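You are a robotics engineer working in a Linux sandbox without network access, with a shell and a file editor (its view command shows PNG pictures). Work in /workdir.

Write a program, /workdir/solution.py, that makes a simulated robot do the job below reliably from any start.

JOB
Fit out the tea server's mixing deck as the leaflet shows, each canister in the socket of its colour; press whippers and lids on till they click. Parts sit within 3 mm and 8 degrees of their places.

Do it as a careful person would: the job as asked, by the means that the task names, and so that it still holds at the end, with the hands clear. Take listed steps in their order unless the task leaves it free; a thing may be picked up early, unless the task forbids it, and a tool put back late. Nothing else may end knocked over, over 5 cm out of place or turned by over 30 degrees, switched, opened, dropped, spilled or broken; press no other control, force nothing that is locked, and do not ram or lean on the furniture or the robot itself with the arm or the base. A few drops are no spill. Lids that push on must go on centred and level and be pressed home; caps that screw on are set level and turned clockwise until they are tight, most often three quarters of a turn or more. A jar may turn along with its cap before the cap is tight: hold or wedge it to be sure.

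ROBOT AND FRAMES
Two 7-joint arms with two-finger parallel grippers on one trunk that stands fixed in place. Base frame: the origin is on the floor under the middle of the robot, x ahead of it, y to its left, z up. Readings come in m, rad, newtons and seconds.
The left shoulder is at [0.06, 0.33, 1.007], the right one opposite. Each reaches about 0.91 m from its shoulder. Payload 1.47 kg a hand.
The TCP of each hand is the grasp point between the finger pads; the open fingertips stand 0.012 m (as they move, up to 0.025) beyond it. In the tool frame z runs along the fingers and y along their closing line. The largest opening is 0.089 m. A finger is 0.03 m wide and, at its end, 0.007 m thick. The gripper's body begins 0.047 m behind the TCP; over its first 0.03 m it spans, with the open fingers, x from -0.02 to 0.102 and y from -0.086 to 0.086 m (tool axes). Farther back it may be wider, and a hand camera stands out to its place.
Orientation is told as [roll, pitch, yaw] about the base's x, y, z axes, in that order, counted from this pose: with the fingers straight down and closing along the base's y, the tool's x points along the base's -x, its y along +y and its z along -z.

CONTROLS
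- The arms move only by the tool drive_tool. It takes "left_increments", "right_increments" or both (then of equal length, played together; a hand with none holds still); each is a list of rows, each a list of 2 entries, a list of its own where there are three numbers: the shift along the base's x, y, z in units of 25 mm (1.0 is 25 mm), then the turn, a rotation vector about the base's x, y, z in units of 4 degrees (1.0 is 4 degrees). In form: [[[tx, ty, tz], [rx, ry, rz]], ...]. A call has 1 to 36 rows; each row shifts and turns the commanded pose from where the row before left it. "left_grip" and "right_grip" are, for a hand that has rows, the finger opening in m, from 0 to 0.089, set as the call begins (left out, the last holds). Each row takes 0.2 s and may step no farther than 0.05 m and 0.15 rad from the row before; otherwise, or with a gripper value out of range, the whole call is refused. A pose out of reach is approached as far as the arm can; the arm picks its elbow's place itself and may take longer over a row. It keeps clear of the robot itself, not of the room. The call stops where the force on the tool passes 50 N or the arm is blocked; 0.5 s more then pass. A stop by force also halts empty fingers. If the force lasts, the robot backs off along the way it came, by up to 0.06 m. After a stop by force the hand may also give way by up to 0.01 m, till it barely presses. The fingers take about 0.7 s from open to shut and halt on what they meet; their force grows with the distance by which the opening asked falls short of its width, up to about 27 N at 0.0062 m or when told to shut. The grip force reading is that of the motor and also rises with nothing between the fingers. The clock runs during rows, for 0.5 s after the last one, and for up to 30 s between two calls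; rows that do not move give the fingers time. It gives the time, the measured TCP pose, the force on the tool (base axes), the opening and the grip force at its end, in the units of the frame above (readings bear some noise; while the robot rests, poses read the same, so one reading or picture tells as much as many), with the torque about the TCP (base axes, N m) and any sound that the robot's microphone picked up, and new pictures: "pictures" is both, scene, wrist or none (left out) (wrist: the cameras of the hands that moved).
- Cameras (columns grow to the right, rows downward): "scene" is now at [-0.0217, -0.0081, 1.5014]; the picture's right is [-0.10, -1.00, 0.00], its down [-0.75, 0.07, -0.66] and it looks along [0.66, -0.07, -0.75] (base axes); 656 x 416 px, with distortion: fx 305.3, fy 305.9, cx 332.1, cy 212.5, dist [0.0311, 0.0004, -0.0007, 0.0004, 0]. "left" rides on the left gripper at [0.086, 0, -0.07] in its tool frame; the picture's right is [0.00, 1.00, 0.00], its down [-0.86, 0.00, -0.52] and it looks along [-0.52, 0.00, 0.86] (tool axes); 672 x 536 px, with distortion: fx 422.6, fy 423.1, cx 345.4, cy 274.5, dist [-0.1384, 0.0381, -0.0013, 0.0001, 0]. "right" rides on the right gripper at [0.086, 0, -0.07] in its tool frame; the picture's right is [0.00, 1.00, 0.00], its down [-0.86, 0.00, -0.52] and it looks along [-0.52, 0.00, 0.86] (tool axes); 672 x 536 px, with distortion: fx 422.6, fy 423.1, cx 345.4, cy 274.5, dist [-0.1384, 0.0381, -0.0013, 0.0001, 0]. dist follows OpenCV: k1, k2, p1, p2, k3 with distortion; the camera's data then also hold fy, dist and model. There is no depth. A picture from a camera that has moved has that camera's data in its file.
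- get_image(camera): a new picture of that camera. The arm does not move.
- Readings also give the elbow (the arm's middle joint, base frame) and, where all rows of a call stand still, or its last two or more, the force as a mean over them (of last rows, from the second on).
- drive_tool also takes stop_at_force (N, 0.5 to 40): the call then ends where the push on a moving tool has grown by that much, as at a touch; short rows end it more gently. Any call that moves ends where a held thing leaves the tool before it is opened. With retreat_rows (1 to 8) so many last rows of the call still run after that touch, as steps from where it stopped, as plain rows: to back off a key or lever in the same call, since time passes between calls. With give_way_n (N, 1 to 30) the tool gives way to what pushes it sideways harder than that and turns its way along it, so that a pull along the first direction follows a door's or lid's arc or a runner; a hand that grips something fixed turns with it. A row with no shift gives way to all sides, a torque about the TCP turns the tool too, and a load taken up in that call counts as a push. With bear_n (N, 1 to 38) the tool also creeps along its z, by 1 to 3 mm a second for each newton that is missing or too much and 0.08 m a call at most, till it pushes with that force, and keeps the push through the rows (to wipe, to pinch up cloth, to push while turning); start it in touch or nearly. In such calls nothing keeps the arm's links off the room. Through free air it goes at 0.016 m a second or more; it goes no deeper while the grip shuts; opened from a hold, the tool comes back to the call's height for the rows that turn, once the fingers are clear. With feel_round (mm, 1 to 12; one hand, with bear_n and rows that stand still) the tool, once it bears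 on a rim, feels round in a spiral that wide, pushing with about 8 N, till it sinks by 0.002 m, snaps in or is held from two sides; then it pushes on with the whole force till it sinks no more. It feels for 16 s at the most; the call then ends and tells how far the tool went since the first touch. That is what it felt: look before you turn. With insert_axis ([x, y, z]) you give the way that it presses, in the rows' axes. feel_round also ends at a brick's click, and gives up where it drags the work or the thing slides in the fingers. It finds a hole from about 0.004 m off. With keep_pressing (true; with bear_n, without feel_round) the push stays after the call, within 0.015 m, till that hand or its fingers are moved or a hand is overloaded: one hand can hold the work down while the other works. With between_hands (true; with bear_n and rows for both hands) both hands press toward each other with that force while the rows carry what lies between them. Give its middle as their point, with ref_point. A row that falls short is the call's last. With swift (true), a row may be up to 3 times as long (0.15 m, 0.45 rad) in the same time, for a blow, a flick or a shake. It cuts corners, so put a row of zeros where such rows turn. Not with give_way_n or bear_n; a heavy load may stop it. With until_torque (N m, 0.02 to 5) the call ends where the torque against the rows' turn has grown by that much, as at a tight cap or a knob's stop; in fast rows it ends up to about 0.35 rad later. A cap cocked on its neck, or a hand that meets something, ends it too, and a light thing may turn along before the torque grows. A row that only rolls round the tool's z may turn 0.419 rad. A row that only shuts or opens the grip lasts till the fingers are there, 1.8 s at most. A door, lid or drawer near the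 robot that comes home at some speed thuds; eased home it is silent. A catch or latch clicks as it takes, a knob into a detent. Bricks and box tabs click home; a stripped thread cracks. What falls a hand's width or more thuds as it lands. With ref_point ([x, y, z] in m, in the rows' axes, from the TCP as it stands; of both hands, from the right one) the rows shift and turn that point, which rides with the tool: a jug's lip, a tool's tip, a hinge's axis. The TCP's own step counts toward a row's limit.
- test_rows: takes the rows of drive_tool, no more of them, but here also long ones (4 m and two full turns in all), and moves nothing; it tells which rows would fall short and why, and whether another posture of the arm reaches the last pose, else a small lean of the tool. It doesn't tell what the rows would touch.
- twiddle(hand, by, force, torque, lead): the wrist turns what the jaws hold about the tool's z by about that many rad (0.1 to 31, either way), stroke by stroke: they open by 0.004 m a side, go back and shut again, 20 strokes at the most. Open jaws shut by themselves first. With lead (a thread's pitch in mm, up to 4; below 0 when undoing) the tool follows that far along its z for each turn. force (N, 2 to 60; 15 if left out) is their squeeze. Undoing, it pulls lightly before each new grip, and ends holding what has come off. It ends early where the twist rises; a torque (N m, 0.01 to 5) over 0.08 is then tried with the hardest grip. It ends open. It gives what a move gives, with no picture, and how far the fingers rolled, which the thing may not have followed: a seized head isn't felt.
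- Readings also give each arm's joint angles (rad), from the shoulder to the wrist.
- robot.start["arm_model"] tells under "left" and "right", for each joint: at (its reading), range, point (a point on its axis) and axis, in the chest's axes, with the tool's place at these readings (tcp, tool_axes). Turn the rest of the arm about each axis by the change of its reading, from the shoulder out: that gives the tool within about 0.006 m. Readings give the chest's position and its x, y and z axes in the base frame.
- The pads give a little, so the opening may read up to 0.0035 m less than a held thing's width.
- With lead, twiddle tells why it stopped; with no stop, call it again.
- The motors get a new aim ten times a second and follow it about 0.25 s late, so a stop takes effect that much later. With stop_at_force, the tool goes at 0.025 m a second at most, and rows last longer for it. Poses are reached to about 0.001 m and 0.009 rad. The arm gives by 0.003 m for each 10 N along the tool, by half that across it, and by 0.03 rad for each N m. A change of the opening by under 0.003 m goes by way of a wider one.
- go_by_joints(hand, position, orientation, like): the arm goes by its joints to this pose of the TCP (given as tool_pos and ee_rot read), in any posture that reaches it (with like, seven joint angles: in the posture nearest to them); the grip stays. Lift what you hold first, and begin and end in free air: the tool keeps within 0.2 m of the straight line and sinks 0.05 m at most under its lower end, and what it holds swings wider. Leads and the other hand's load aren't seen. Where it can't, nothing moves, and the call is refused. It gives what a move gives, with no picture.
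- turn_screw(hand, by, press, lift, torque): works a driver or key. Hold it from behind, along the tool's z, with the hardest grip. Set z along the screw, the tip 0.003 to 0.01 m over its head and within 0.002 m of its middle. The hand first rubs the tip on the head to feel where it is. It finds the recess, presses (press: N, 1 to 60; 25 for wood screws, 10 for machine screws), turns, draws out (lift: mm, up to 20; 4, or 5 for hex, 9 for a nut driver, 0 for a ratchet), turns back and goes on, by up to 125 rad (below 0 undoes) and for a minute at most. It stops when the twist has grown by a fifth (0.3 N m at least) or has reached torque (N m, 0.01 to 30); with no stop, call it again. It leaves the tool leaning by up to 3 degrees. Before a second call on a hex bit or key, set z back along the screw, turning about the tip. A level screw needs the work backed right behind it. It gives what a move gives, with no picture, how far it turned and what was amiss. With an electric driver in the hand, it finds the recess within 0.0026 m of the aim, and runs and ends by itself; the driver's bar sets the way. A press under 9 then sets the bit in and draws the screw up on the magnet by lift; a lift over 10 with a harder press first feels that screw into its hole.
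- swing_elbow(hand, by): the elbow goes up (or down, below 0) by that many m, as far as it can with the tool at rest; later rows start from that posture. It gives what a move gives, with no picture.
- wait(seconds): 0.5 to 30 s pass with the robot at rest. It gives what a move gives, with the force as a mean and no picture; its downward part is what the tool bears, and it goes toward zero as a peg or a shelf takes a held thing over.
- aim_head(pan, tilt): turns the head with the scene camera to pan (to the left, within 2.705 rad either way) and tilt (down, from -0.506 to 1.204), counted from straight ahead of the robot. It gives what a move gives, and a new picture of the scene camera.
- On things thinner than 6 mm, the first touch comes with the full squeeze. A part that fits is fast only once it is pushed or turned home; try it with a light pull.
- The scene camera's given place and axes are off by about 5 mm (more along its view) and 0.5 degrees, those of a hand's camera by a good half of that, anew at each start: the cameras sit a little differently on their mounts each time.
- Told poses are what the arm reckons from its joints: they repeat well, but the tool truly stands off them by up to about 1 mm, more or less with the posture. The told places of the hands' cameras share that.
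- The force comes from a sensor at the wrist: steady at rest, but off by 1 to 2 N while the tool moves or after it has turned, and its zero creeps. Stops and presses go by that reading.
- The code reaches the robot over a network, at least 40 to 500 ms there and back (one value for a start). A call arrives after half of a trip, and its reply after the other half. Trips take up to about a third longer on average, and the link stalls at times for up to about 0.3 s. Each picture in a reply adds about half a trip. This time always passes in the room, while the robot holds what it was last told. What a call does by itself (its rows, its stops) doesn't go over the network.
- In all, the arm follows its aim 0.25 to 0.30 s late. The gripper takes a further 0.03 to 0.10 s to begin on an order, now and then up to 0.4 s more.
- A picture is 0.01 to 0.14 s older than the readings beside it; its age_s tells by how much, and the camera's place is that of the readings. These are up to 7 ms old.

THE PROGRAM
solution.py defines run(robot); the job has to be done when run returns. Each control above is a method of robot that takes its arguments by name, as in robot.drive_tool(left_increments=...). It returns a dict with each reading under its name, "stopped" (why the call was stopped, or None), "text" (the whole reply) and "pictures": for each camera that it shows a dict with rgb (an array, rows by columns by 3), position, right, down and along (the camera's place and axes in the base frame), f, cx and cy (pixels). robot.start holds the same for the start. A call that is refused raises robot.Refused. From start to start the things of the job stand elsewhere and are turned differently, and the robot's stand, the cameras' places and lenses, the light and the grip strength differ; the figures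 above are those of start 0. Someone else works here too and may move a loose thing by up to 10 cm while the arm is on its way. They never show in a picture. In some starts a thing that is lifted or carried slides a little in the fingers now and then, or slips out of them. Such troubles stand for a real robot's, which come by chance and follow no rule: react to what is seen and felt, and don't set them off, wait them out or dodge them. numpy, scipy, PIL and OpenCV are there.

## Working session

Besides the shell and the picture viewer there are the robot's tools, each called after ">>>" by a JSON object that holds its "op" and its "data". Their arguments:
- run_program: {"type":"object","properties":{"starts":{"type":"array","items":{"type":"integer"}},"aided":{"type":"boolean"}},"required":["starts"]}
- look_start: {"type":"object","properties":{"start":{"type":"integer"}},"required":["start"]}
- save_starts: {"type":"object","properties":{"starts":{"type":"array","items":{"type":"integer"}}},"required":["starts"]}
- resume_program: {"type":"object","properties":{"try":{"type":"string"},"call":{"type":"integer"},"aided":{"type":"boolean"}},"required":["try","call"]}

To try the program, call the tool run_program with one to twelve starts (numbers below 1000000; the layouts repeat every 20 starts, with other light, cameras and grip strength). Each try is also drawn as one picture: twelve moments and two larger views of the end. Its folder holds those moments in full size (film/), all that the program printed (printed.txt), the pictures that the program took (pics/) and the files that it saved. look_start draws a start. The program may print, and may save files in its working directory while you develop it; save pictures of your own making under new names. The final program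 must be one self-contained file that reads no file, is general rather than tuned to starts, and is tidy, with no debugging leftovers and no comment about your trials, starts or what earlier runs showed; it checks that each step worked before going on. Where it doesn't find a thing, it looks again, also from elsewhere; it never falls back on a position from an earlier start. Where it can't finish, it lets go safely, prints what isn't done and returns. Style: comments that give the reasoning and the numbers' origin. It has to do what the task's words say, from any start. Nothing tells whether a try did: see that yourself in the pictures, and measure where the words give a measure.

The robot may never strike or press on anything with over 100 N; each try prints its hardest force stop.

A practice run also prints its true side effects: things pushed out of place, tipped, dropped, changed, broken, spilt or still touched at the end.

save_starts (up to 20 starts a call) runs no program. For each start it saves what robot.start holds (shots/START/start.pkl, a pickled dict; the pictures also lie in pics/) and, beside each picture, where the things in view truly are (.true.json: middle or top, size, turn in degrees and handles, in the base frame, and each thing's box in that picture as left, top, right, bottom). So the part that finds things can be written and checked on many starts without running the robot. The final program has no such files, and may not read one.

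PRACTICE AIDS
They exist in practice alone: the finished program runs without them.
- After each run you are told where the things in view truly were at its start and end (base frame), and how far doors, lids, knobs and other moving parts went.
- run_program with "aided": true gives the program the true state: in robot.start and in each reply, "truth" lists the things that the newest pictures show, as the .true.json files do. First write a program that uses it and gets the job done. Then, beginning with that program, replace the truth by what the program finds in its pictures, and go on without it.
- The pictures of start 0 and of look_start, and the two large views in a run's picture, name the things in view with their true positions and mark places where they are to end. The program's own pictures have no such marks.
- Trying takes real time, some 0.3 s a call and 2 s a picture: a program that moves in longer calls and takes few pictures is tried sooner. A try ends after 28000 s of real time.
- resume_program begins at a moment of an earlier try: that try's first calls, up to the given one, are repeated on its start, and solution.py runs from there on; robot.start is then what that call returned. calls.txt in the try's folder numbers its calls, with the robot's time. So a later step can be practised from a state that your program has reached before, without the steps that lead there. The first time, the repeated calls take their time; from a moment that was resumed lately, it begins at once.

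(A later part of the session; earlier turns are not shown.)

```bash
cd /workdir/dev && cat p4_find.py p5_hand.py
```

```text
# ---------------------------------------------------------------- finding things

# How far a resting thing may seem off: the arm's own error, about 1 mm, shows in its height and lean too.
RESTING = (2 * MM, 2 * MM, 1.2 * MM, 0.008, 0.008, 0.03)
NEUTRAL = (-0.1, 0.18)  # the tint of grey, counted from that of the tan board
# Which tints, log(red / green) and log(blue / green) counted from the board's, a part may show.
TINTS = {
    BOWL: lambda red, blue: (blue > 0.07) & (red < -0.03) & (red > -0.22),
    WHIPPER: lambda red, blue: (blue < -0.2) & (red > -0.12) & (red < -0.35 * blue),
    FUNNEL: lambda red, blue: (blue > 0.3) & (red < -0.22),
    CANISTER: lambda red, blue: ((red < -0.17) & (blue < -0.1)) | ((red > 0.13) & (blue > -0.5)),
    LID: lambda red, blue: (blue > 0.1) & (red < -0.03) & (red > -0.22),
}


class Colours:
    """A picture's tints on a coarse raster. They count from the board's, which takes out the camera's colour cast."""
    STEP = 4

    def __init__(self, view, bench):
        self.view = view
        height, width = view.rgb.shape[:2]
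        self.pixels = np.stack(np.meshgrid(np.arange(2, width, self.STEP), np.arange(2, height, self.STEP)), -1)
        self.rays = view.rays(self.pixels)
        logs = np.log(view.sample(cv2.GaussianBlur(view.rgb, (0, 0), 1.2), self.pixels) + 8.0)
        tints = logs[..., [0, 2]] - logs[..., [1]]
        self.unexplained = ~self.covered(view.blockers + bench.things(), 3 * MM)
        points = view.on_level(self.pixels, bench.level).reshape(*self.unexplained.shape, 3)
        bare = bench.is_on_board(points) & self.unexplained
        self.tints = tints - np.median(tints[bare if bare.sum() > 100 else self.unexplained], axis=0)
        self.unexplained &= bench.is_on_board(points, np.array([40, 150]) * MM)      # not floor, not leaflet

    def depth(self, things, grow):
        hits = [shape.first_hit(pose, self.view.eye, self.rays, grow) for shape, pose in things]
        return np.min(hits, axis=0).reshape(self.pixels.shape[:2])

    def covered(self, things, grow):
        return np.isfinite(self.depth(things, grow))

    def like(self, kind):
        return TINTS[kind](self.tints[..., 0], self.tints[..., 1])

    def promise(self, alike, blur):
        """How much each place looks like a part: of its colour, and with edges that run more than one way."""
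        ridges = np.stack([self.view.sample(ridge, self.pixels / 2) for ridge in self.view.coarse.ridges], -1)
        ridges, twice = ridges * self.unexplained[..., None], np.arange(8) * np.pi / 4
        layers = np.dstack([alike & self.unexplained, ridges @ np.c_[np.ones(8), np.cos(twice), np.sin(twice)]])
        colour, edges, cosine, sine = np.moveaxis(cv2.GaussianBlur(layers.astype(np.float32), (0, 0), blur), -1, 0)
        return colour * np.minimum((edges - np.hypot(cosine, sine)) * blur, 1)

    def hue(self, shape, pose):
        """A thing's hue: about -13 for red, -46 for brown, -120 for green. Glare pales a colour but keeps its hue."""
        tints = self.tints[self.covered([(shape, pose)], -1 * MM)]
        if not len(tints):
            return np.nan
        red, blue = np.median(tints, axis=0) - NEUTRAL
        return np.degrees(np.arctan2(blue, red))


def find_deck(view, guess, reach, step, angles, heights):
    """The deck, within reach (mm) of a guess, as a hand's camera shows it."""
    poses = [guess @ shift(z=height * MM) @ turn(Z, angle) for angle in angles for height in heights]
    starts = search(view.coarse, DECK, poses, grid(span(reach, step), span(reach, step), [0]))[:4]
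    return best_fit(view, DECK, [guess] + starts, [0.01] * 3 + [0.008, 0.008, 0.03])


def refit(view, shape, pose, others, reach=3.5):
    """The fit of a resting thing whose pose is known to a few mm."""
    steps = span(reach, 0.7)
    starts = [pose] + search(view.coarse, shape, [pose], grid(steps, steps, [0]), others)
    fit = best_fit(view, shape, starts, RESTING, others)
    if fit.share > 0.95:
        return fit
    # Edges run side by side as little as 1 mm apart, and a fit can settle on the wrong ones.
    starts = [shift(*step) @ fit.pose for step in 1.2 * MM * np.array([X, -X, Y, -Y])]
    return max(fit, best_fit(view, shape, starts, RESTING, others, reaches=(3, 2, 2)), key=lambda fit: fit.merit)


def follow_deck(view, bench):
    """The fit of the deck with its parts on it. It is a loose thing too, and may have been moved by up to 10 cm."""
    def fit_at(pose):
        load = [(part.kind.shape, pose @ inverse(bench.deck) @ part.pose) for part in bench.load]
        return refit(view, DECK, pose, load + bench.things(*bench.load)[1:], reach=5)

    fit = fit_at(bench.deck)
    if fit.share > 0.75:
        return fit
    poses = [bench.deck @ turn(Z, angle) for angle in span(40, 1.5)]
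    starts = search(view.coarse, DECK, poses, grid(span(110, 2), span(110, 2), [0]))
    return max([fit] + [fit_at(start) for start in starts[:8]], key=lambda fit: fit.merit)


def fit_seated(view, bench, part):
    """The fit of a part that should be in its place. A bowl has play to turn there; its spout tells how far."""
    shape, others, seat = part.kind.shape, bench.things(part), bench.seat(part.kind, part.lane)
    poses = [seat @ turn(Z, angle) for angle in span(14 if part.kind is BOWL else 0, 2)]
    starts = search(view, shape, poses, grid(span(2.5, 0.5), span(2.5, 0.5), [0]), others, most=400)
    fit = best_fit(view, shape, starts[:3] + [part.pose], RESTING, others, reaches=(3, 2, 2))
    colours = Colours(view, bench)
    inside = colours.covered([(shape, fit.pose)], -0.5 * MM)
    if inside.any() and colours.like(part.kind)[inside].mean() < 0.2:
        fit.share = 0.0     # a bowl's rim passes for most edges of a missing funnel, but not for its colour
    return fit


def fit_held(view, shape, tool, hold, gap):
    """The fit of a part in the fingers, and whether it has slid. The pads let it sink and pitch, little else."""
    pose, axes = tool @ hold, tool[:3, :3]
    starts = [pose] + search(view.coarse, shape, [pose], grid(span(3, 0.6), span(1.2, 0.6), [0]) @ axes.T)
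    still = best_fit(view, shape, starts, [1 * MM, 1 * MM, 1 * MM, 0.005, 0.005, 0.01], axes=axes, reaches=(5, 4, 3, 2))
    if still.share > 0.74 and np.linalg.norm(still.pose[:3, 3] - pose[:3, 3]) < 2 * MM:
        return still, False
    pad = tool @ shift(z=fingertip(gap) - 8 * MM)
    poses = [pad @ turn(Y, angle) @ inverse(pad) @ pose for angle in span(36, 3)]
    starts = search(view.coarse, shape, poses, grid(span(14, 0.9), span(2, 0.9), 9 + span(9, 1.2)) @ axes.T, most=100)
    slid = best_fit(view, shape, [still.pose] + starts[:8], [2 * MM, 0.5 * MM, 2 * MM, 0.005, 0.05, 0.01], axes=axes)
    note("held", still.share, twist_to(hold, inverse(tool) @ still.pose) * 1e3, slid.share, twist_to(hold, inverse(tool) @ slid.pose) * 1e3)  #DBG
    # Depth is hard to tell from one picture, so a slide is believed only if it fits clearly better.
    if slid.share < still.share + 0.15 or slid.merit < still.merit:
        return still, False
    twist = twist_to(pose, slid.pose)
    return slid, np.linalg.norm(twist[:3]) > 4 * MM or np.linalg.norm(twist[3:]) > np.radians(2)


def find_near(view, kind, middle, level, others):
    """The best fit of a part that stands on a level near middle."""
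    place = shift(middle[0], middle[1], level)
    angles = range(0, kind.period or 1, 30 if kind is BOWL else 8)
    rough = search(view.coarse, kind.shape, [place @ turn(Z, angle) for angle in angles],
                   grid(span(27, 1.5), span(27, 1.5), [0]), others, most=100)
    angles = range(0, 360, 4) if kind is BOWL else span(6 if kind.period else 0, 2)
    shifts, starts = grid(span(2.8, 0.7), span(2.8, 0.7), [0]), []
    for pose in rough[:3]:
        starts += search(view, kind.shape, [pose @ turn(Z, angle) for angle in angles], shifts, others, most=300)[:1]
    return best_fit(view, kind.shape, starts or [place], RESTING, others)


def is_plain(view, kind, fit, others):
    """Whether a fit leaves no doubt about the part's pose; for that a spout or chute has to show too."""
    if kind.period == 360:
        nose = judge(view, kind.shape.nose, fit.pose, others)
        note("nose", nose.share, nose.shown)  #DBG
        if nose.share < 0.62 or nose.shown < 0.25:
            return False
    return fit.share > 0.78 and fit.shown > 0.3


def find_parts(view, bench):
    """Add the missing parts that stand on the board: colour tells where to try, edges decide.

    Gives the places that are left in doubt.
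    """
    colours, doubts = Colours(view, bench), []
    for kind in bench.missing_kinds():
        size = kind.widths[0] * MM * view.lens[0, 0] / (view.eye[2] - bench.level) / Colours.STEP
        untried = colours.like(kind)
        for _ in range(8):
            promise = colours.promise(untried, max(0.4 * size, 3))
            if not bench.missing(kind) or promise.max() < 0.1:
                break
            pixel = colours.pixels.reshape(-1, 2)[promise.argmax()]
            middle = view.on_level(pixel, bench.level + 0.6 * kind.height * MM)[0]
            fit = find_near(view, kind, middle, bench.level, bench.things())
            inside = colours.covered([(kind.shape, fit.pose)], -0.5 * MM)
            note("find", kind.name, promise.max(), middle * 1e3, fit.share, fit.shown, colours.like(kind)[inside].sum() / (inside.sum() + 1), fit.pose)  #DBG
            if (bench.is_on_board(fit.pose[:3, 3]) and is_plain(view, kind, fit, bench.things())
                    and colours.like(kind)[inside].mean() > 0.4):
                bench.parts.append(Part(kind, levelled(fit.pose, bench.level), colours.hue(kind.shape, fit.pose)))
                colours.unexplained &= ~colours.covered([(kind.shape, fit.pose)], 3 * MM)
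            else:
                untried &= np.linalg.norm(colours.pixels - pixel, axis=2) > 25 * MM * view.scale_at(middle)
                # Beside the board, grey is the table's colour.
                if promise.max() > 0.2 and (bench.is_on_board(middle, -5 * MM) or kind not in (BOWL, LID)):
                    doubts.append(middle)
    return doubts


def evidence(views, bench, kind, points):
    """By view, edge direction and point in space: how much (-3 to 5) speaks for an edge of a part that is missing."""
    volumes, possible = [], np.ones(len(points), bool)
    for view in views:
        ridges = view.coarse.ridges - 0.3
        known = np.zeros(ridges.shape, np.uint8)
        for shape, pose in bench.things():
            edges = view.edges_of(shape, pose, [thing for thing in bench.things() if thing[1] is not pose])
            pixels, direction = view.coarse.on_ridges(pose, edges)
            for near in (-1, 0, 1):
                known[(direction + near) % 8, pixels[:, 1].round().astype(int), pixels[:, 0].round().astype(int)] = 1
        # The edges of known things speak for nothing new.
        ridges = np.array([np.where(cv2.dilate(mask, np.ones((5, 5))), np.minimum(ridge, 0),
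                                    cv2.dilate(ridge, np.ones((3, 3)))) for ridge, mask in zip(ridges, known)])
        colours, pixels = Colours(view, bench), view.project(points)
        seen = view.inside(pixels)
        column, row = (pixels * seen[:, None]).astype(int).T
        raster = row // Colours.STEP, column // Colours.STEP
        depth = colours.depth(view.blockers + bench.obstacles(), 0)[raster]
        seen &= np.linalg.norm(points - view.eye, axis=1) < depth + 3 * MM
        possible &= ~seen | cv2.dilate(colours.like(kind).astype(np.uint8), np.ones((5, 5)))[raster].astype(bool)
        volumes.append(np.round(6.7 * ridges).astype(np.int8)[:, row // 2, column // 2] * seen)
    return np.where(possible, volumes, np.int8(-3))


def attitudes(kind):
    """All the ways in which a part can be turned, about 14 degrees apart."""
    for lean in np.linspace(0, 180, 13):
        for azimuth in np.linspace(0, 360, 1 + int(24 * np.sin(np.radians(lean))), endpoint=False):
            for spin in range(0, kind.period or 1, 36 if kind is BOWL else 15):
                yield turn(Z, azimuth) @ turn(Y, lean) @ turn(Z, spin)


def likely_poses(views, bench, kind, middle):
    """For each attitude, the place within 70 mm of middle where the views agree best on the edges; best first."""
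    shape, cell, inner = kind.shape, 2.5 * MM, 57
    rim = int(np.linalg.norm(shape.bounds.half) / cell) + 2
    size = inner + 2 * rim
    first = np.r_[middle[:2] - inner // 2 * cell, bench.level - 10 * MM]
    volumes = evidence(views, bench, kind, first + cell * (np.indices((size,) * 3).reshape(3, -1).T - rim))
    found = []
    for attitude in attitudes(kind):
        attitude, scores = attitude @ shift(*-shape.bounds.middle), np.zeros((inner,) * 3, np.float32)
        pose = shift(*first + inner // 2 * cell) @ attitude
        for view, volume in zip(views, volumes):
            edges = view.edges_of(shape, pose)
            if len(edges) < 12:
                continue
            weight = edges.weight.sum()
            edges = edges[np.searchsorted(np.cumsum(edges.weight), (np.arange(48) + 0.5) / 48 * weight)]
            cells = np.round(apply(attitude, edges.points) / cell).astype(int) + rim
            starts = np.ravel_multi_index((view.on_ridges(pose, edges)[1], *cells.T), (8, size, size, size))
            # A shifted run of the volume holds one sample's evidence for all places at once; a byte takes 24 of them.
            for batch in starts.reshape(2, 24):
                total = np.zeros((inner, size, size), np.int8)
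                for start in batch:
                    run = volume.ravel()[start:start + total.size]
                    total.ravel()[:len(run)] += run
                scores += np.float32(weight) * total[:, :inner, :inner]
        place = first + cell * np.array(np.unravel_index(scores.argmax(), scores.shape))
        found.append((scores.max(), shift(*place) @ attitude))
    return [pose for _, pose in sorted(found, key=lambda entry: -entry[0])]


def fit_fallen(views, bench, shape, start):
    """The fit of a part in several views. Unless very clear, it has to rest on something and not sink into it."""
    others, spread = bench.things(), [5 * MM] * 3 + [0.15] * 3
    pose = refine(views[0], shape, start, spread, others, (9, 7, 5, 4, 3, 3), more_views=views[1:]).pose
    # The views disagree by up to 1 mm, so each may shift the pose a little before it judges.
    fits = [refine(view, shape, pose, [0.5 * MM] * 3 + [0.005] * 3, others, (3, 2)) for view in views]
    shown = np.array([fit.shown + 1e-3 for fit in fits])
    share = np.average([fit.share for fit in fits], weights=shown)
    sinks, touches = (not are_apart([(shape, pose)], bench.obstacles(), margin) for margin in (-4 * MM, 3 * MM))
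    belief = 1 if touches and not sinks else 0.6 if share > 0.85 and shown.mean() > 0.4 else 0
    return Fit(pose, share, shown.mean(), belief * sum(fit.merit for fit in fits))


def find_fallen(views, bench, kind, middle):
    """The pose of a part that lies in any way within 70 mm of middle, from several views; or None."""
    fits = [fit_fallen(views, bench, kind.shape, start) for start in likely_poses(views, bench, kind, middle)[:40]]
    # A fit may have settled on edges that run beside the right ones.
    for fit in sorted(fits, key=lambda fit: -fit.share)[:2]:
        for step in 3.5 * MM * np.array([X, Y, Z, -X, -Y, -Z]):
            fits.append(fit_fallen(views, bench, kind.shape, shift(*step) @ fit.pose))
    best = max(fits, key=lambda fit: fit.merit)
    note("fallen", kind.name, best.share, best.shown, best.merit, best.pose, apply(best.pose, kind.shape.bounds.middle) * 1e3)  #DBG
    return best.pose if best.share > 0.68 and best.merit > 5 else None


def calibrate(sightings):
    """The deck's pose and both cameras' mounts that best explain sightings: (camera, its pose, the deck's pose)."""
    first = levelled(sightings[0][2], sightings[0][2][2, 3])

    def errors(values):
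        deck, mounts = nudged(first, values[:6]), values[6:].reshape(2, 6)
        misses = [twist_to(deck, camera @ nudged(np.eye(4), mounts[which]) @ inverse(camera) @ seen)
                  for which, camera, seen in sightings]
        # A sighting is good to 0.5 mm; a mount is told to 5 mm and 8 mrad; the bench is level to 2 mrad.
        return np.r_[(np.array(misses) * [1, 1, 1, 0.3, 0.3, 0.5] / (0.5 * MM)).ravel(),
                     (mounts / np.repeat([5 * MM, 0.008], 3)).ravel(), values[3:5] / 0.002]

    values = least_squares(errors, np.zeros(18), x_scale=1e-3, loss="soft_l1").x
    note("calib rms", np.std(errors(values)[:-14]) * 0.5)  #DBG
    mounts = [nudged(np.eye(4), mount) for mount in values[6:].reshape(2, 6)]
    return nudged(first, values[:6] * [1, 1, 1, 0, 0, 1]), mounts


# ---------------------------------------------------------------- the hands

class Trouble(Exception):
    """A step did not go as planned; it may be tried again. place tells where to look, if not under the hand."""

    def __init__(self, reason, place=None):
        super().__init__(reason)
        self.place = place


class Stuck(Exception):
    """The job can't go on."""


UPRIGHT = np.diag([1.0, -1.0, -1.0, 1.0])       # fingers down, camera on the far side: the last joint is mid-range
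MAX_GAP = 0.089
UPPER_ARM, FOREARM = 0.298, 0.351       # by the arm's model
MOST_TWIST = 0.9                        # rad; reaching across the board with the elbow up takes 0.7 at most


def fingertip(gap):
    """How far the fingertips stand beyond the TCP; they swing on 55 mm links."""
    return np.sqrt(55 ** 2 - (gap / MM / 2 - 9) ** 2) * MM - 30 * MM


@lru_cache(maxsize=None)
def gripper_shape(gap_mm, with_body=True):
    half, tip = gap_mm / 2, fingertip(gap_mm * MM) / MM
    # A finger thickens in steps toward its link: half its width, its thickness, and from how far behind the tip.
    steps = ((15, 2.5, 3), (13, 7, 0), (13, 12, 14), (15, 20, 31), (15, 31, 42), (15, 41.5, 52))
    solids = [Solid([-wide, side * half, tip - 68], [wide, side * (half + thick), tip - back])
              for side in (1, -1) for wide, thick, back in steps]
    if with_body:       # palm, housing and camera, as the other hand's camera shows them
        solids += [Solid([-24, -54, -77], [24, 54, -47]), Solid([-58, -62, -200], [45, 62, -75]),
                   Solid([45, -47, -125], [103, 47, -57])]
    return Shape(*solids)


def heading_of(tools):
    """Degrees by which tool poses are turned about the vertical from UPRIGHT."""
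    return np.degrees(np.arctan2(tools[..., 0, 1], -tools[..., 1, 1]))


def between(start, goal, share):
    """A pose on the straight way from start to goal that doesn't swing the wrist round the back."""
    first, last = heading_of(start), heading_of(goal)
    start_level, goal_level = turn(Z, -first) @ start, turn(Z, -last) @ goal
    pose = turn(Z, first + share * (last - first)) @ nudged(start_level, share * twist_to(start_level, goal_level))
    pose[:3, 3] = start[:3, 3] + share * (goal[:3, 3] - start[:3, 3])
    return pose


class Hand:
    """One arm with its gripper and camera."""
    STILL = [[0, 0, 0], [0, 0, 0]]

    def __init__(self, robot, side):
        self.robot, self.side = robot, side
        self.shoulder = np.array([0.06, 0.33 if side == "left" else -0.33, 1.007])
        self.home = shift(0.42, 1.45 * self.shoulder[1], 1.03) @ UPRIGHT       # out of the other arm's way
        self.mount = np.eye(4)      # how the camera truly sits, from where it is told to be
        self.part = None            # what the fingers hold,
        self.hold = None            # its pose in the tool's axes,
        self.held_gap = None        # and the opening on it
        self.lost = None            # what slipped out, or was let go without being sure to stand
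        self.sounds = []
        self.tried = []             # tool poses that have been tried for the present step
        self.read(robot.start)
        self.aim = self.pose        # the commanded pose, which rows count from

    def read(self, reply):
        self.stopped = reply["stopped"]
        self.pose = shift(*reply[self.side + "_tool_pos"])
        self.pose[:3, :3] = Rotation.from_euler("xyz", reply[self.side + "_ee_rot"]).as_matrix() * [-1, 1, -1]
        self.force = np.array(reply[self.side + "_wrist_force"])
        self.gap = reply[self.side + "_finger_gap"]
        self.joints = reply[self.side + "_joint angles"]
        if reply.get("heard"):
            self.sounds.append(str(reply["heard"]))
        if self.part:
            self.part.pose = self.pose @ self.hold

    def wrist(self, tools):
        """From the shoulder to the wrist, which the arm's model has 247 mm behind the TCP and 76 mm off its axis."""
        along = tools[..., :3, 2]
        behind = tools[..., :3, 3] - 0.247 * along - self.shoulder
        return behind - 0.076 * unit(behind - along * (behind * along).sum(-1, keepdims=True))

    def spare_reach(self, tools):
        """How much farther the arm could go, till it is straight or comes near the other hand's home."""
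        return np.minimum(UPPER_ARM + FOREARM - np.linalg.norm(self.wrist(tools), axis=-1),
                          0.3 + np.sign(self.shoulder[1]) * tools[..., 1, 3])

    def wrist_bend(self, tools):
        """The sine of the angle by which the tool points below the forearm's axis. At 0 the wrist may flip over."""
        wrist = self.wrist(tools)
        length = np.linalg.norm(wrist, axis=-1)
        # With the elbow up; the forearm's axis is 0.22 rad steeper than the line from elbow to wrist.
        at_wrist = np.arccos(np.minimum((FOREARM ** 2 + length ** 2 - UPPER_ARM ** 2) / (2 * FOREARM * length), 1))
        pitch = at_wrist - np.arcsin(wrist[..., 2] / length) + 0.22
        return -np.sin(pitch) * (unit(wrist[..., :2]) * tools[..., :2, 2]).sum(-1) - np.cos(pitch) * tools[..., 2, 2]

    def ease(self, tool):
        """How well a pose suits the arm, counted like spare reach."""
        return min(self.spare_reach(tool), (self.wrist_bend(tool) - 0.1) / 2)

    def way(self, start, goal, count):
        """Poses on the straight way from start to goal, drawn toward the shoulder where they would be out of reach."""
        poses = np.array([between(start, goal, share) for share in np.linspace(0, 1, count + 1)])
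        spare = self.spare_reach(poses)
        lacking = np.maximum(min(spare[0], spare[-1], 0.015) - spare, 0)
        poses[:, :2, 3] += 1.1 * lacking[:, None] * unit(self.shoulder[:2] - poses[:, :2, 3])
        return poses

    @property
    def twist(self):
        """With the elbow up the third and fifth joint read about 0. If they run off, others soon reach their ends."""
        return max(abs(self.joints[2]), abs(self.joints[4]))

    def unfold(self):
        """Go home with the elbow up and all joints well inside their ranges."""
        for lower in (0, 0.02, 0.04, 0.06):     # where the robot finds no way, it may find one to a place nearby
            with suppress(self.robot.Refused):
                self.read(self.robot.go_by_joints(hand=self.side, position=(self.home[:3, 3] - lower * Z).tolist(),
                                                  orientation=[0, 0, np.pi], like=[-0.4, -0.2, 0, 2.2, 0, 1.3, -0.4]))
                self.aim = self.pose
                return

    def drive(self, rows, gap=None, **options):
        """Play rows. Fingers that have closed further on the way have lost their part."""
        if gap is not None:
            options[self.side + "_grip"] = float(np.clip(gap, 0, MAX_GAP))
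        for first in range(0, len(rows), 36):
            self.read(self.robot.drive_tool(**{self.side + "_increments": rows[first:first + 36]}, **options))
            if self.part and self.gap < self.held_gap - 4 * MM:
                self.lost, self.part = self.part, None
                self.aim = self.pose
                raise Trouble(f"the {self.lost.kind.name} slipped out of the {self.side} hand")
            if self.stopped:
                break

    def move(self, *goals, step=0.035, **options):
        """Go straight from goal to goal; tells whether the tool got there."""
        rows, at = [], self.aim
        for goal in goals:
            swing = (abs(heading_of(goal) - heading_of(at))
                     + lean_of(inverse(turn(Z, -heading_of(at)) @ at) @ turn(Z, -heading_of(goal)) @ goal))
            count = int(max(np.linalg.norm(goal[:3, 3] - at[:3, 3]) / step, swing / 7)) + 1     # a row may turn by 8.6
            poses = self.way(at, goal, count)
            twists = [twist_to(a, b) for a, b in zip(poses, poses[1:])]
            rows += [[(twist[:3] / 0.025).tolist(), (np.degrees(twist[3:]) / 4).tolist()] for twist in twists]
            rows.append(self.STILL)     # the arm lags its aim and would cut the corner
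            at = goal
        self.drive(rows[:-1], **options)
        loaded = np.linalg.norm(self.force) > 3
        if self.stopped or (self.miss(at) > 4 * MM and not loaded):
            self.aim = self.pose        # a call that ends early takes the commanded pose back to the tool
            return False
        # The servos end about 0.5 mm off, anew each time, so one reading corrects the aim only by a part.
        self.aim = at if loaded else nudged(at, 0.25 * twist_to(at, self.pose))
        return True

    def go(self, *goals, **options):
        if not self.move(*goals, **options):
            raise Trouble(f"the {self.side} hand did not get there ({self.stopped or 'out of reach'})")

    def rise(self, height):
        return self.move(shift(z=height) @ self.aim, step=0.02)

    def miss(self, goal):
        """How far the tool is from goal; a turn counts as the way of a point 40 mm out."""
        twist = twist_to(self.pose, goal)
        return np.linalg.norm(twist[:3]) + 0.04 * np.linalg.norm(twist[3:])

    def set_gap(self, gap):
        self.drive([self.STILL], gap)

    def bodies(self, tool):
        """The hand and what it holds, with the tool at that pose."""
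        held = [(self.part.kind.shape, tool @ self.hold)] if self.part else []
        return [(gripper_shape(round(self.gap / MM)), tool)] + held

    def look(self):
        picture = self.robot.get_image(camera=self.side)["pictures"][self.side]
        fingers = gripper_shape(round(self.gap / MM), with_body=False)
        # A finger's rounded end shows about 1 mm beyond its measured tip.
        view = View(picture, told_camera(picture) @ self.mount, [(fingers, self.pose @ shift(z=1 * MM))])
        keep_look(self, view)  #DBG
        return view
```

```bash
cd /workdir/dev && cat p6_plan.py; cat p9_debug.py lk.py
```

```text
# ---------------------------------------------------------------- planning

RELAY_COST = 4.0        # setting a part down on the way counts as much as a tool leaning by 48 degrees
PICK_ROOMS, PLACE_ROOM = (11 * MM, 7 * MM, 4 * MM), 3 * MM      # how far each finger stands off the part
RESCUE_ROOMS = (9 * MM, 5 * MM, 3 * MM)


def cheapest(costs, most=None):
    """The indices of the finite costs, lowest first."""
    order = np.argsort(costs, axis=None)[:np.isfinite(costs).sum()][:most]
    return list(zip(*np.unravel_index(order, costs.shape)))


def way_out(tool):
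    """The way that open fingers leave a part: as near straight up as the pads let them."""
    return unit(Z - tool[2, 1] * tool[:3, 1])


def has_room(obstacles, tool, gap, margin):
    """Whether the open hand can come down to tool."""
    shape = gripper_shape(round(gap / MM))
    return all(are_apart([(shape, shift(*up * MM * way_out(tool)) @ tool)], obstacles, margin) for up in (0, 15, 35))


def widest_gap(obstacles, tool, width, rooms, margin):
    return next((width + 2 * room for room in rooms if has_room(obstacles, tool, width + 2 * room, margin)), None)


def can_release(bench, part, goal, tool, width, margin=1.2 * MM):
    """Whether the fingers can open and leave once the part is at goal."""
    gap, itself = width + 2 * PLACE_ROOM, [(part.kind.shape, goal)]
    return has_room(bench.obstacles(part), tool, gap, margin) and has_room(itself, tool, gap, -1 * MM)


def board_places(bench):
    """Poses all over the board."""
    return [bench.board @ shift(x, y) for x, y in grid(span(BOARD[0] / MM - 30, 34), span(BOARD[1] / MM - 40, 36))]


def free_spots(bench, part):
    """Poses in which the part could stand on the board, well clear of the other things."""
    poses = (place @ turn(Z, yaw) for place in board_places(bench) for yaw in range(0, part.kind.period or 1, 45))
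    return [pose for pose in poses if are_apart([(part.kind.shape, pose)], bench.things(part), 20 * MM)]


def equivalents(kind, pose):
    """The poses in which the part looks the same."""
    return [pose @ turn(Z, angle) for angle in np.arange(0, 360, kind.period or 22.5)]


def nearest_equivalent(kind, pose, present):
    angle = yaw_of(inverse(pose) @ present)
    return pose @ turn(Z, angle - wrapped(angle, kind.period) if kind.period else angle)


@lru_cache(maxsize=None)
def grips_of(kind):
    """Ways to hold a standing part: the tool's poses in the part's axes, the widths held and a cost for each."""
    found = []
    pad = grid(np.arange(-12, 13, 2), [0], -np.arange(1, 40, 2))
    for rank, floor in enumerate(kind.floors):
        for tilt in range(-10, 46, 5):
            lean = turn(Y, -tilt) @ UPRIGHT
            height = (floor + 13 * abs(np.sin(np.radians(tilt)))) * MM      # a finger's end is 26 mm wide
            touching = apply(shift(z=height) @ lean, pad)
            middle = touching[touching[:, 2] < kind.height * MM, 0].mean()
            for count, yaw in enumerate(kind.flats):
                width = kind.widths[count % len(kind.widths)] * MM
                grip = turn(Z, yaw) @ shift(-middle, 0, height) @ lean @ shift(z=-fingertip(width))
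                if has_room([(kind.shape, np.eye(4))], grip, width + 2 * PICK_ROOMS[-1], 2.5 * MM):
                    found.append((grip, width, 0.5 * rank))
    return [np.array(column) for column in zip(*found)]


@lru_cache(maxsize=None)
def odd_grips_of(kind):
    """Ways to hold a part from any side, given as by grips_of. Small patches and long levers cost more."""
    found = []
    pad = grid(np.arange(-12, 13, 2), [0], -np.arange(0.5, 36, 1))
    step = max(2.5, kind.height / 12)
    for count, yaw in enumerate(kind.flats):
        for low, high, *width in kind.waists:
            width = (width or [kind.widths[count % len(kind.widths)]])[0] * MM
            half = 4 * MM if len(kind.widths) == 1 else 24 * MM       # of the face that a pad meets
            for tilt in range(0, 360, 10):
                lean = turn(Y, -tilt) @ UPRIGHT
                tips = grid(span(15, 5), [0], np.arange(low - 10, high + 10, step))
                points = tips[:, None] + apply(lean, pad)
                touching = (np.abs(points[..., 0]) < half) & (points[..., 2] > low * MM) & (points[..., 2] < high * MM)
                for tip, patch, touches in zip(tips, points, touching):
                    if touches.sum() >= 7:
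                        lever = np.linalg.norm(patch[touches].mean(0) - Z * kind.height * MM / 2)
                        found.append((turn(Z, yaw) @ shift(*tip) @ lean @ shift(z=-fingertip(width)), width,
                                      90 / touches.sum() + lever / (12 * MM)))
    return [np.array(column) for column in zip(*found)]


def strain(hand, tools):
    """How awkward tool poses are for the arm; infinite where it can't take them and rise from there."""
    spare = hand.spare_reach(shift(z=0.04) @ tools)
    heading = np.abs(heading_of(tools))
    tilt = np.degrees(np.arctan2(tools[..., 2, 0], -tools[..., 2, 2]))      # a little gives the camera a better view
    roll = np.degrees(np.arcsin(np.clip(tools[..., 2, 1], -1, 1)))
    cost = ((heading / 50) ** 2 + ((tilt - 12) / 18) ** 2 + (roll / 15) ** 2
            + (np.maximum(0.025 - spare, 0) / 0.012) ** 2 + (np.maximum(0.15 - hand.wrist_bend(tools), 0) / 0.15) ** 2)
    for tried in hand.tried:        # what failed once is tried from a different angle
        same = (tools[..., :3, :3] * tried[:3, :3]).sum((-1, -2)) > 1 + 2 * np.cos(np.radians(8))
        cost = cost + 1.0 * (same & (np.linalg.norm(tools[..., :3, 3] - tried[:3, 3], axis=-1) < 0.05))
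    return np.where((spare > 0.006) & (heading < 125) & (tilt > -46) & (tilt < 56) & (np.abs(roll) < 48), cost, np.inf)


@dataclass
class Leg:
    """One pick and put."""
    part: Part
    hand: Hand
    grip: np.ndarray    # the tool's pose in the part's axes
    width: float
    gap: float          # opening for the approach
    goal: np.ndarray
    cost: float
    is_last: bool = True


def leg_costs(hands, kind, start, goals):
    """Costs by hand, goal and grip, with no regard to obstacles."""
    grips, _, grip_costs = grips_of(kind)
    turns = np.abs([yaw_of(inverse(start) @ goal) for goal in goals])       # no part is turned more than it needs
    costs = grip_costs + 3 * np.linalg.norm(goals[0, :3, 3] - start[:3, 3]) + 1.5 * (turns > turns.min())[:, None]
    return np.array([costs + strain(hand, start @ grips) + strain(hand, goals[:, None] @ grips) for hand in hands])


def plan_leg(bench, hands, part, start, goal):
    """The cheapest way to take the part at start and put it at goal, or None."""
    grips, widths, _ = grips_of(part.kind)
    goals = np.array(equivalents(part.kind, goal))
    costs = leg_costs(hands, part.kind, start, goals)
    obstacles, gaps, blocked = bench.obstacles(part) + [(part.kind.shape, start)], {}, set()
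    for h, e, g in cheapest(costs):
        if g not in gaps:
            gaps[g] = widest_gap(obstacles, start @ grips[g], widths[g], PICK_ROOMS, 2.5 * MM)
        tool = goals[e] @ grips[g]
        key = tuple(tool.round(3).flat)
        if gaps[g] is None or key in blocked:
            continue
        if can_release(bench, part, goals[e], tool, widths[g]):
            return Leg(part, hands[h], grips[g], widths[g], gaps[g], goals[e], costs[h, e, g])
        blocked.add(key)
    return None


def plan_relay(bench, hands, part, seat):
    """The first of two legs, by way of a free spot where another grip or the other hand takes over; or None."""
    seats, best = np.array(equivalents(part.kind, seat)), None
    bounds = [(leg_costs(hands, part.kind, part.pose, np.array(equivalents(part.kind, spot))).min()
               + leg_costs(hands, part.kind, spot, seats).min(), spot) for spot in free_spots(bench, part)]
    for bound, spot in sorted(bounds, key=lambda entry: entry[0])[:60]:
        if RELAY_COST + bound >= (best.cost - 1 if best else np.inf):
            break
        first = plan_leg(bench, hands, part, part.pose, spot)
        second = first and plan_leg(bench, hands, part, spot, seat)
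        if second and (not best or RELAY_COST + first.cost + second.cost < best.cost):
            best = first
            best.cost, best.is_last = RELAY_COST + first.cost + second.cost, False
    return best


def lean_cost(leans):
    """Let go within 25 degrees of upright, a part settles on its foot.

    Failing that it is laid on its side for another go; much beyond 90 degrees a flat part would fall on its head.
    """
    return np.where(leans < 25, (leans / 8) ** 2, 25 + np.abs(leans - 90) / 3 + 2 * np.maximum(leans - 96, 0))


def plan_rest(bench, hand, part, hold, width):
    """The pose in which to let go of a held part, on a free spot and as upright as can be; and its cost."""
    shape, poses = part.kind.shape, []
    for heading in span(120, 15):
        for tilt in range(-45, 56, 5):
            pose = turn(Z, heading) @ turn(Y, -tilt) @ UPRIGHT @ hold
            poses.append(shift(*-apply(pose, shape.bounds.middle)[:2], -apply(pose, shape.skeleton)[:, 2].min()) @ pose)
    places = np.array([place[:3, 3] for place in board_places(bench)])
    others = bench.things(part)
    # The more room there is round a place, the likelier a part that leans or lies there can be taken again.
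    crowding = 3 * np.linalg.norm(places - part.pose[:3, 3], axis=1) + 1.5 * ~bench.is_on_board(places, -50 * MM)
    for margin, weight in ((38, 1e3), (60, 1.5), (80, 0.7), (110, 0.5)):
        crowding += weight * np.any([other.is_near(at, places + 15 * MM * Z, margin * MM) for other, at in others], 0)
    for stray in bench.strays():
        crowding += 10 * (stray is not part) * (np.linalg.norm(places - stray.pose[:3, 3], axis=1) < 0.15)
    goals = np.array([shift(*place) @ poses for place in places])
    leans = np.degrees(np.arccos(goals[..., 2, 2].clip(-1, 1)))
    # A standing part is best left with its spout or chute toward the robot, as it is to be fitted. A lying one is
    # easiest to stand up with its top toward the robot: the fingers can then start out pointing forward.
    facing = np.where(leans < 25, (part.kind.period == 360) * 2 * (1 - goals[..., 0, 0]), 8 * (1 + goals[..., 0, 2]))
    costs = crowding[:, None] + lean_cost(leans) + facing + strain(hand, goals @ inverse(hold))
    for index in cheapest(costs, 1500):
        goal = goals[index]
        if are_apart([(shape, goal)], others, 20 * MM) and can_release(bench, part, goal, goal @ inverse(hold), width):
            return goal, costs[index]
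    return None, np.inf


def rescue_options(bench, hands, part):
    """Hands and grips for a part that lies anyhow, best first, each with its cost and the parts in its way."""
    grips, widths, grip_costs = odd_grips_of(part.kind)
    tools = part.pose @ grips
    # The tool's tilt at which the part would stand upright tells how far it will still lean at best.
    upright = np.degrees(np.arctan2(grips[:, 2, 0], -grips[:, 2, 2]))
    leans = np.abs(upright - upright.clip(-35, 50))
    grip_costs = (grip_costs + lean_cost(np.where(leans < 25, leans, np.maximum(leans, 90)))
                  + np.maximum(np.abs(upright.clip(-35, 50) - 12) - 20, 0) / 8)
    lowest = tools[:, 2, 3] + fingertip(widths) * tools[:, 2, 2] - 13 * MM * np.abs(tools[:, 2, 0])
    grip_costs[lowest <= bench.level - 9 * MM] = np.inf     # the fingers would be in the table
    costs = np.array([strain(hand, tools) for hand in hands]) + grip_costs
    which, costs = costs.argmin(0), costs.min(0)
    picks = np.array([g for g, in cheapest(costs, 5000)], int)
    if not len(picks):
        return []
    # A first sifting, with some points of the hand only.
    clouds = np.array([apply(tools[g], gripper_shape(round(widths[g] / MM) + 6).sketch) for g in picks])
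    movable = [other for other in bench.parts if other is not part and not bench.is_pinned(other)]
    blocked = np.any([shape.is_near(pose, clouds, 1.2 * MM).any(1) for shape, pose in bench.obstacles(*movable)], 0)
    lifted = [(part.kind.shape, shift(z=up * MM) @ part.pose) for up in range(6, 80, 6)]
    in_way = np.array([other.kind.shape.is_near(other.pose, clouds, 1.5 * MM).any(1)
                       | (not are_apart(lifted, [(other.kind.shape, other.pose)], -3 * MM)) for other in movable])
    costs = np.where(blocked, np.inf, costs[picks] + 30 * in_way.sum(0))
    return [(hands[which[picks[k]]], grips[picks[k]], widths[picks[k]], costs[k],
             [other for other, is_in_way in zip(movable, in_way[:, k]) if is_in_way]) for k, in cheapest(costs, 500)]


def plan_rescue(bench, hands, part, depth=2):
    """A leg that takes a part, however it lies, to a free spot, or else takes away what hems it in; or None."""
    legs, tried = [], []
    for hand, grip, width, cost, in_way in rescue_options(bench, hands, part):
        if legs and (in_way or len(legs) >= 15 or lean_of(legs[-1].goal) < 25):
            break
        if not are_apart([(gripper_shape(round(width / MM) + 3), grip)], [(part.kind.shape, np.eye(4))], 0):
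            continue
        gap = widest_gap(bench.obstacles(*in_way), part.pose @ grip, width, RESCUE_ROOMS, 1.5 * MM)
        if gap and not in_way:
            goal, rest_cost = plan_rest(bench, hand, part, inverse(grip), width)
            if goal is not None:
                legs.append(Leg(part, hand, grip, width, gap, goal, cost + rest_cost, is_last=False))
        elif gap and depth and in_way[0] not in tried:
            tried.append(in_way[0])
            if leg := plan_rescue(bench, hands, in_way[0], depth - 1):
                return leg
    return min(legs, key=lambda leg: leg.cost, default=None)


def plan(bench, hands, parts, seat):
    """The next leg that brings one of the parts toward the seat, or None."""
    legs = [leg for part in parts if (leg := plan_leg(bench, hands, part, part.pose, seat))]
    if not any(leg.cost < RELAY_COST + 1 for leg in legs):
        legs += [leg for part in parts if (leg := plan_relay(bench, hands, part, seat))]
    return min(legs, key=lambda leg: leg.cost, default=None)


import pickle, time
LOG = open("log.txt", "w")
CALLS = [0, 0.0]
STATE = dict(job=None, truth={}, n=dict(left=0, right=0, scene=0))
def note(*a):
    out = []
    for v in a:
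        if isinstance(v, np.ndarray) and v.shape == (4, 4):
            if v[2, 2] < -0.3 and abs(v[2, 1]) < .3: out.append(f"<{v[0,3]*1e3:.0f} {v[1,3]*1e3:.0f} {v[2,3]*1e3:.0f} h{heading_of(v):.0f} t{180-lean_of(v):.0f}>")
            else: out.append(f"<{v[0,3]*1e3:.1f} {v[1,3]*1e3:.1f} {v[2,3]*1e3:.1f} y{yaw_of(v):.1f} l{lean_of(v):.1f}>")
        elif isinstance(v, np.ndarray): out.append("[" + " ".join(f"{x:.1f}" for x in v.flat) + "]")
        elif isinstance(v, (float, np.floating)): out.append(f"{v:.2f}")
        else: out.append(str(v))
    print(f"{CALLS[0]:3d} {CALLS[1]:4.0f}", *out, file=LOG, flush=True)
STAGING = False
RNG = np.random.default_rng()
PLAN = {k: int(RNG.integers(3)) for k in (WHIPPER, CANISTER) if RNG.random() < 0.5}
FLIPS = {k: int(RNG.integers(3)) for k in (BOWL, FUNNEL, LID) if RNG.random() < (0.35 if k is BOWL else 0.7)}
def flip(job, kind, lane):
    if not (STAGING and FLIPS.get(kind) == lane): return False
    del FLIPS[kind]; bench = job.bench
    F = shift(z=kind.height * MM / 2) @ turn(X, 180) @ shift(z=-kind.height * MM / 2)
    for _ in range(3):
        leg = None
        for part in bench.strays() or job.candidates(kind, lane):
            if lean_of(part.pose) > 150: return True
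            true = part.pose; part.pose = true @ F
            leg = plan_rescue(bench, job.hands, part, 0); part.pose = true
            if leg: break
        if not leg: break
        leg.grip = F @ leg.grip; leg.goal = leg.goal @ inverse(F)
        note("STAGED flip", kind.name, leg.hand.side, part.pose @ leg.grip, leg.goal @ leg.grip, lean_of(leg.goal))
        job.pick(leg); job.put_aside(leg.goal); job.recover()
        for hand in job.hands: hand.tried.clear()
    return True
def stage(job, kind, lane):
    if STAGING and PLAN.get(kind) == lane:
        del PLAN[kind]; STATE["armed"] = True
def note_truth(job, kind):
    if STATE.get("aided"):
        T = [t for t in STATE["last"].get("truth") or [] if kind.name in t["name"].split()[-1]]
        note("TRUE", *[f"{t['centre']} y{t['yaw']+90:.0f} t{t['tilt']} z{t['foot_top_z']}" for t in T])
def keep_look(hand, view):
    job = STATE["job"]; b = job.bench
    e = dict(call=CALLS[0], side=hand.side, n=STATE["n"][hand.side] - 1, pic={k: v for k, v in view.picture.items() if k != "rgb"}, cam=view.pose, tool=hand.pose, gap=hand.gap, deck=b.deck, parts=[(p.kind.name, p.pose, p.lane) for p in b.parts], index=b.parts.index(hand.part) if hand.part in b.parts else None, truth=STATE["last"].get("truth"))
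    pickle.dump(e, STATE["looks"]); STATE["looks"].flush()
class Recorder:
    def __init__(s, robot):
        s.robot, s.start, s.Refused = robot, robot.start, robot.Refused
        STATE["aided"] = bool(robot.start.get("truth")); STATE["looks"] = open("looks.pkl", "wb")
        s.file = open("replies.pkl", "wb"); s.keep("start", {}, robot.start)
    def keep(s, name, kw, r):
        STATE["last"] = r
        for c in r.get("pictures", {}): STATE["n"][c] += 1
        r = dict(r); r["pictures"] = {k: {a: b for a, b in p.items() if a != "rgb"} for k, p in r.get("pictures", {}).items()}
        pickle.dump((name, kw, r), s.file); s.file.flush()
    def __getattr__(s, name):
        def call(**kw):
            if name == "drive_tool" and STATE.pop("armed", False):
                hand = STATE["job"].hand; key, grip = hand.side + "_increments", hand.side + "_grip"
                rows = kw[key]; k = int(RNG.integers(min(2, len(rows)), len(rows) + 1)); tip = RNG.random() < 0.15
                extra = [[[0, 0, 0.2], [float(a), float(b), 0]] for a, b in [RNG.uniform([-1.2, -1.9], [1.2, 0])] * 5] if tip else []
                note("STAGED", hand.part.kind.name, k, len(rows), tip)
                call(**{key: rows[:k] + extra})
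                call(**{key: (rows[k:k + 2] if not tip else []) + [Hand.STILL] * 2, grip: min(hand.gap + RNG.uniform(0.004, 0.02), MAX_GAP)})
                back = [[[0, 0, 0], [-v for v in row[1]]] for row in extra]
                call(**{key: [[[0, 0, 0.6], [0, 0, 0]]] * 2 + back})
                return call(**{key: [Hand.STILL], grip: hand.held_gap - 0.008})
            r = getattr(s.robot, name)(**kw); CALLS[0] += 1; CALLS[1] = r.get("time_s", CALLS[1]); s.keep(name, kw, r)
            if r.get("heard") or (r.get("stopped") and "as much as was asked" not in r["stopped"]): note("!!", r.get("heard"), (r.get("stopped") or "")[:160])
            return r
        return call
KINDS = {"mixing bowl": BOWL, "blue funnel": FUNNEL, "yellow whipper": WHIPPER, "canister lid": LID}
def true_part(t):
    k = KINDS.get(t["name"], CANISTER)
    return Part(k, shift(*t["centre"][:2], .75) @ turn(Z, t["yaw"] + 90) @ shift({BOWL: .009, CANISTER: .0255}.get(k, 0)))
import sys,os; sys.path.insert(0,'/workdir'); sys.path.insert(0,'/workdir/dev'); os.makedirs('/tmp/rp',exist_ok=True); os.chdir('/tmp/rp')
from solution import *
import solution, glob
from util import tile
from PIL import Image
solution.LOG=sys.stdout
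K={k.name:k for k in LEAFLET_ORDER}
def rundir(run,start=None): return glob.glob(f'/workdir/runs/{run:03d}_*' if start is None else f'/workdir/runs/{run:03d}_start{start}')[0]
def at(run,start,call): return [e for e in looks(run,start) if e['call']==call][0]
def looks(run,start=None):
    d=rundir(run,start); f=open(d+'/looks.pkl','rb'); out=[]
    while True:
        try: e=pickle.load(f); out+=e if isinstance(e,list) else [e]
        except EOFError: break
    for e in out:
        if 'file' not in e['pic']: e['pic']['file']=sorted(glob.glob(f"{d}/pics/*_{e['side']}.png"))[e['n']]
    return out
def build(e):
    pic={**e['pic'],'rgb':np.array(Image.open(e['pic']['file']).convert('RGB'))}
    V=View(pic,e['cam'],[(gripper_shape(round(e['gap']/MM),with_body=False),e['tool']@shift(z=MM))] if e['tool'] is not None else [])
    B=Bench(e['deck']); B.parts=[Part(K[p[0]],p[1],lane=p[2]) for p in e['parts']]
    return V,B,B.parts[e['index']] if e.get('index') is not None else None
def draw(V,items,others=(),scale=2,crop=None,gamma=.7):
    im=cv2.resize((255*(V.rgb/255)**gamma).astype(np.uint8),None,fx=scale,fy=scale,interpolation=cv2.INTER_CUBIC)
    for k,(sh,T) in enumerate(items):
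        E=V.edges_of(sh,T,[it for j,it in enumerate(items) if j!=k]+list(others))
        if not len(E): continue
        sc=V.scale_at(apply(T,E.points)); _,st=V.nearest_edge(*V.across(T,E),np.maximum(0.4*MM*sc,1.0)+E.slack*sc)
        for p,s in zip(V.project(apply(T,E.points)),st): cv2.circle(im,tuple(np.round((p+.5)*scale-.5).astype(int)),1,(0,255,0) if s>3.5 else (255,255,0) if s>2 else (255,0,0),-1)
    if crop:
        c=V.project(apply(items[0][1],items[0][0].bounds.middle))*scale; x=int(np.clip(c[0]-crop,0,im.shape[1]-2*crop)); y=int(np.clip(c[1]-crop,0,im.shape[0]-2*crop)); im=im[y:y+2*crop,x:x+2*crop]
    return np.ascontiguousarray(im)
def label(im,t): cv2.putText(im,str(t),(4,18),0,.6,(255,255,0),2); return im
```

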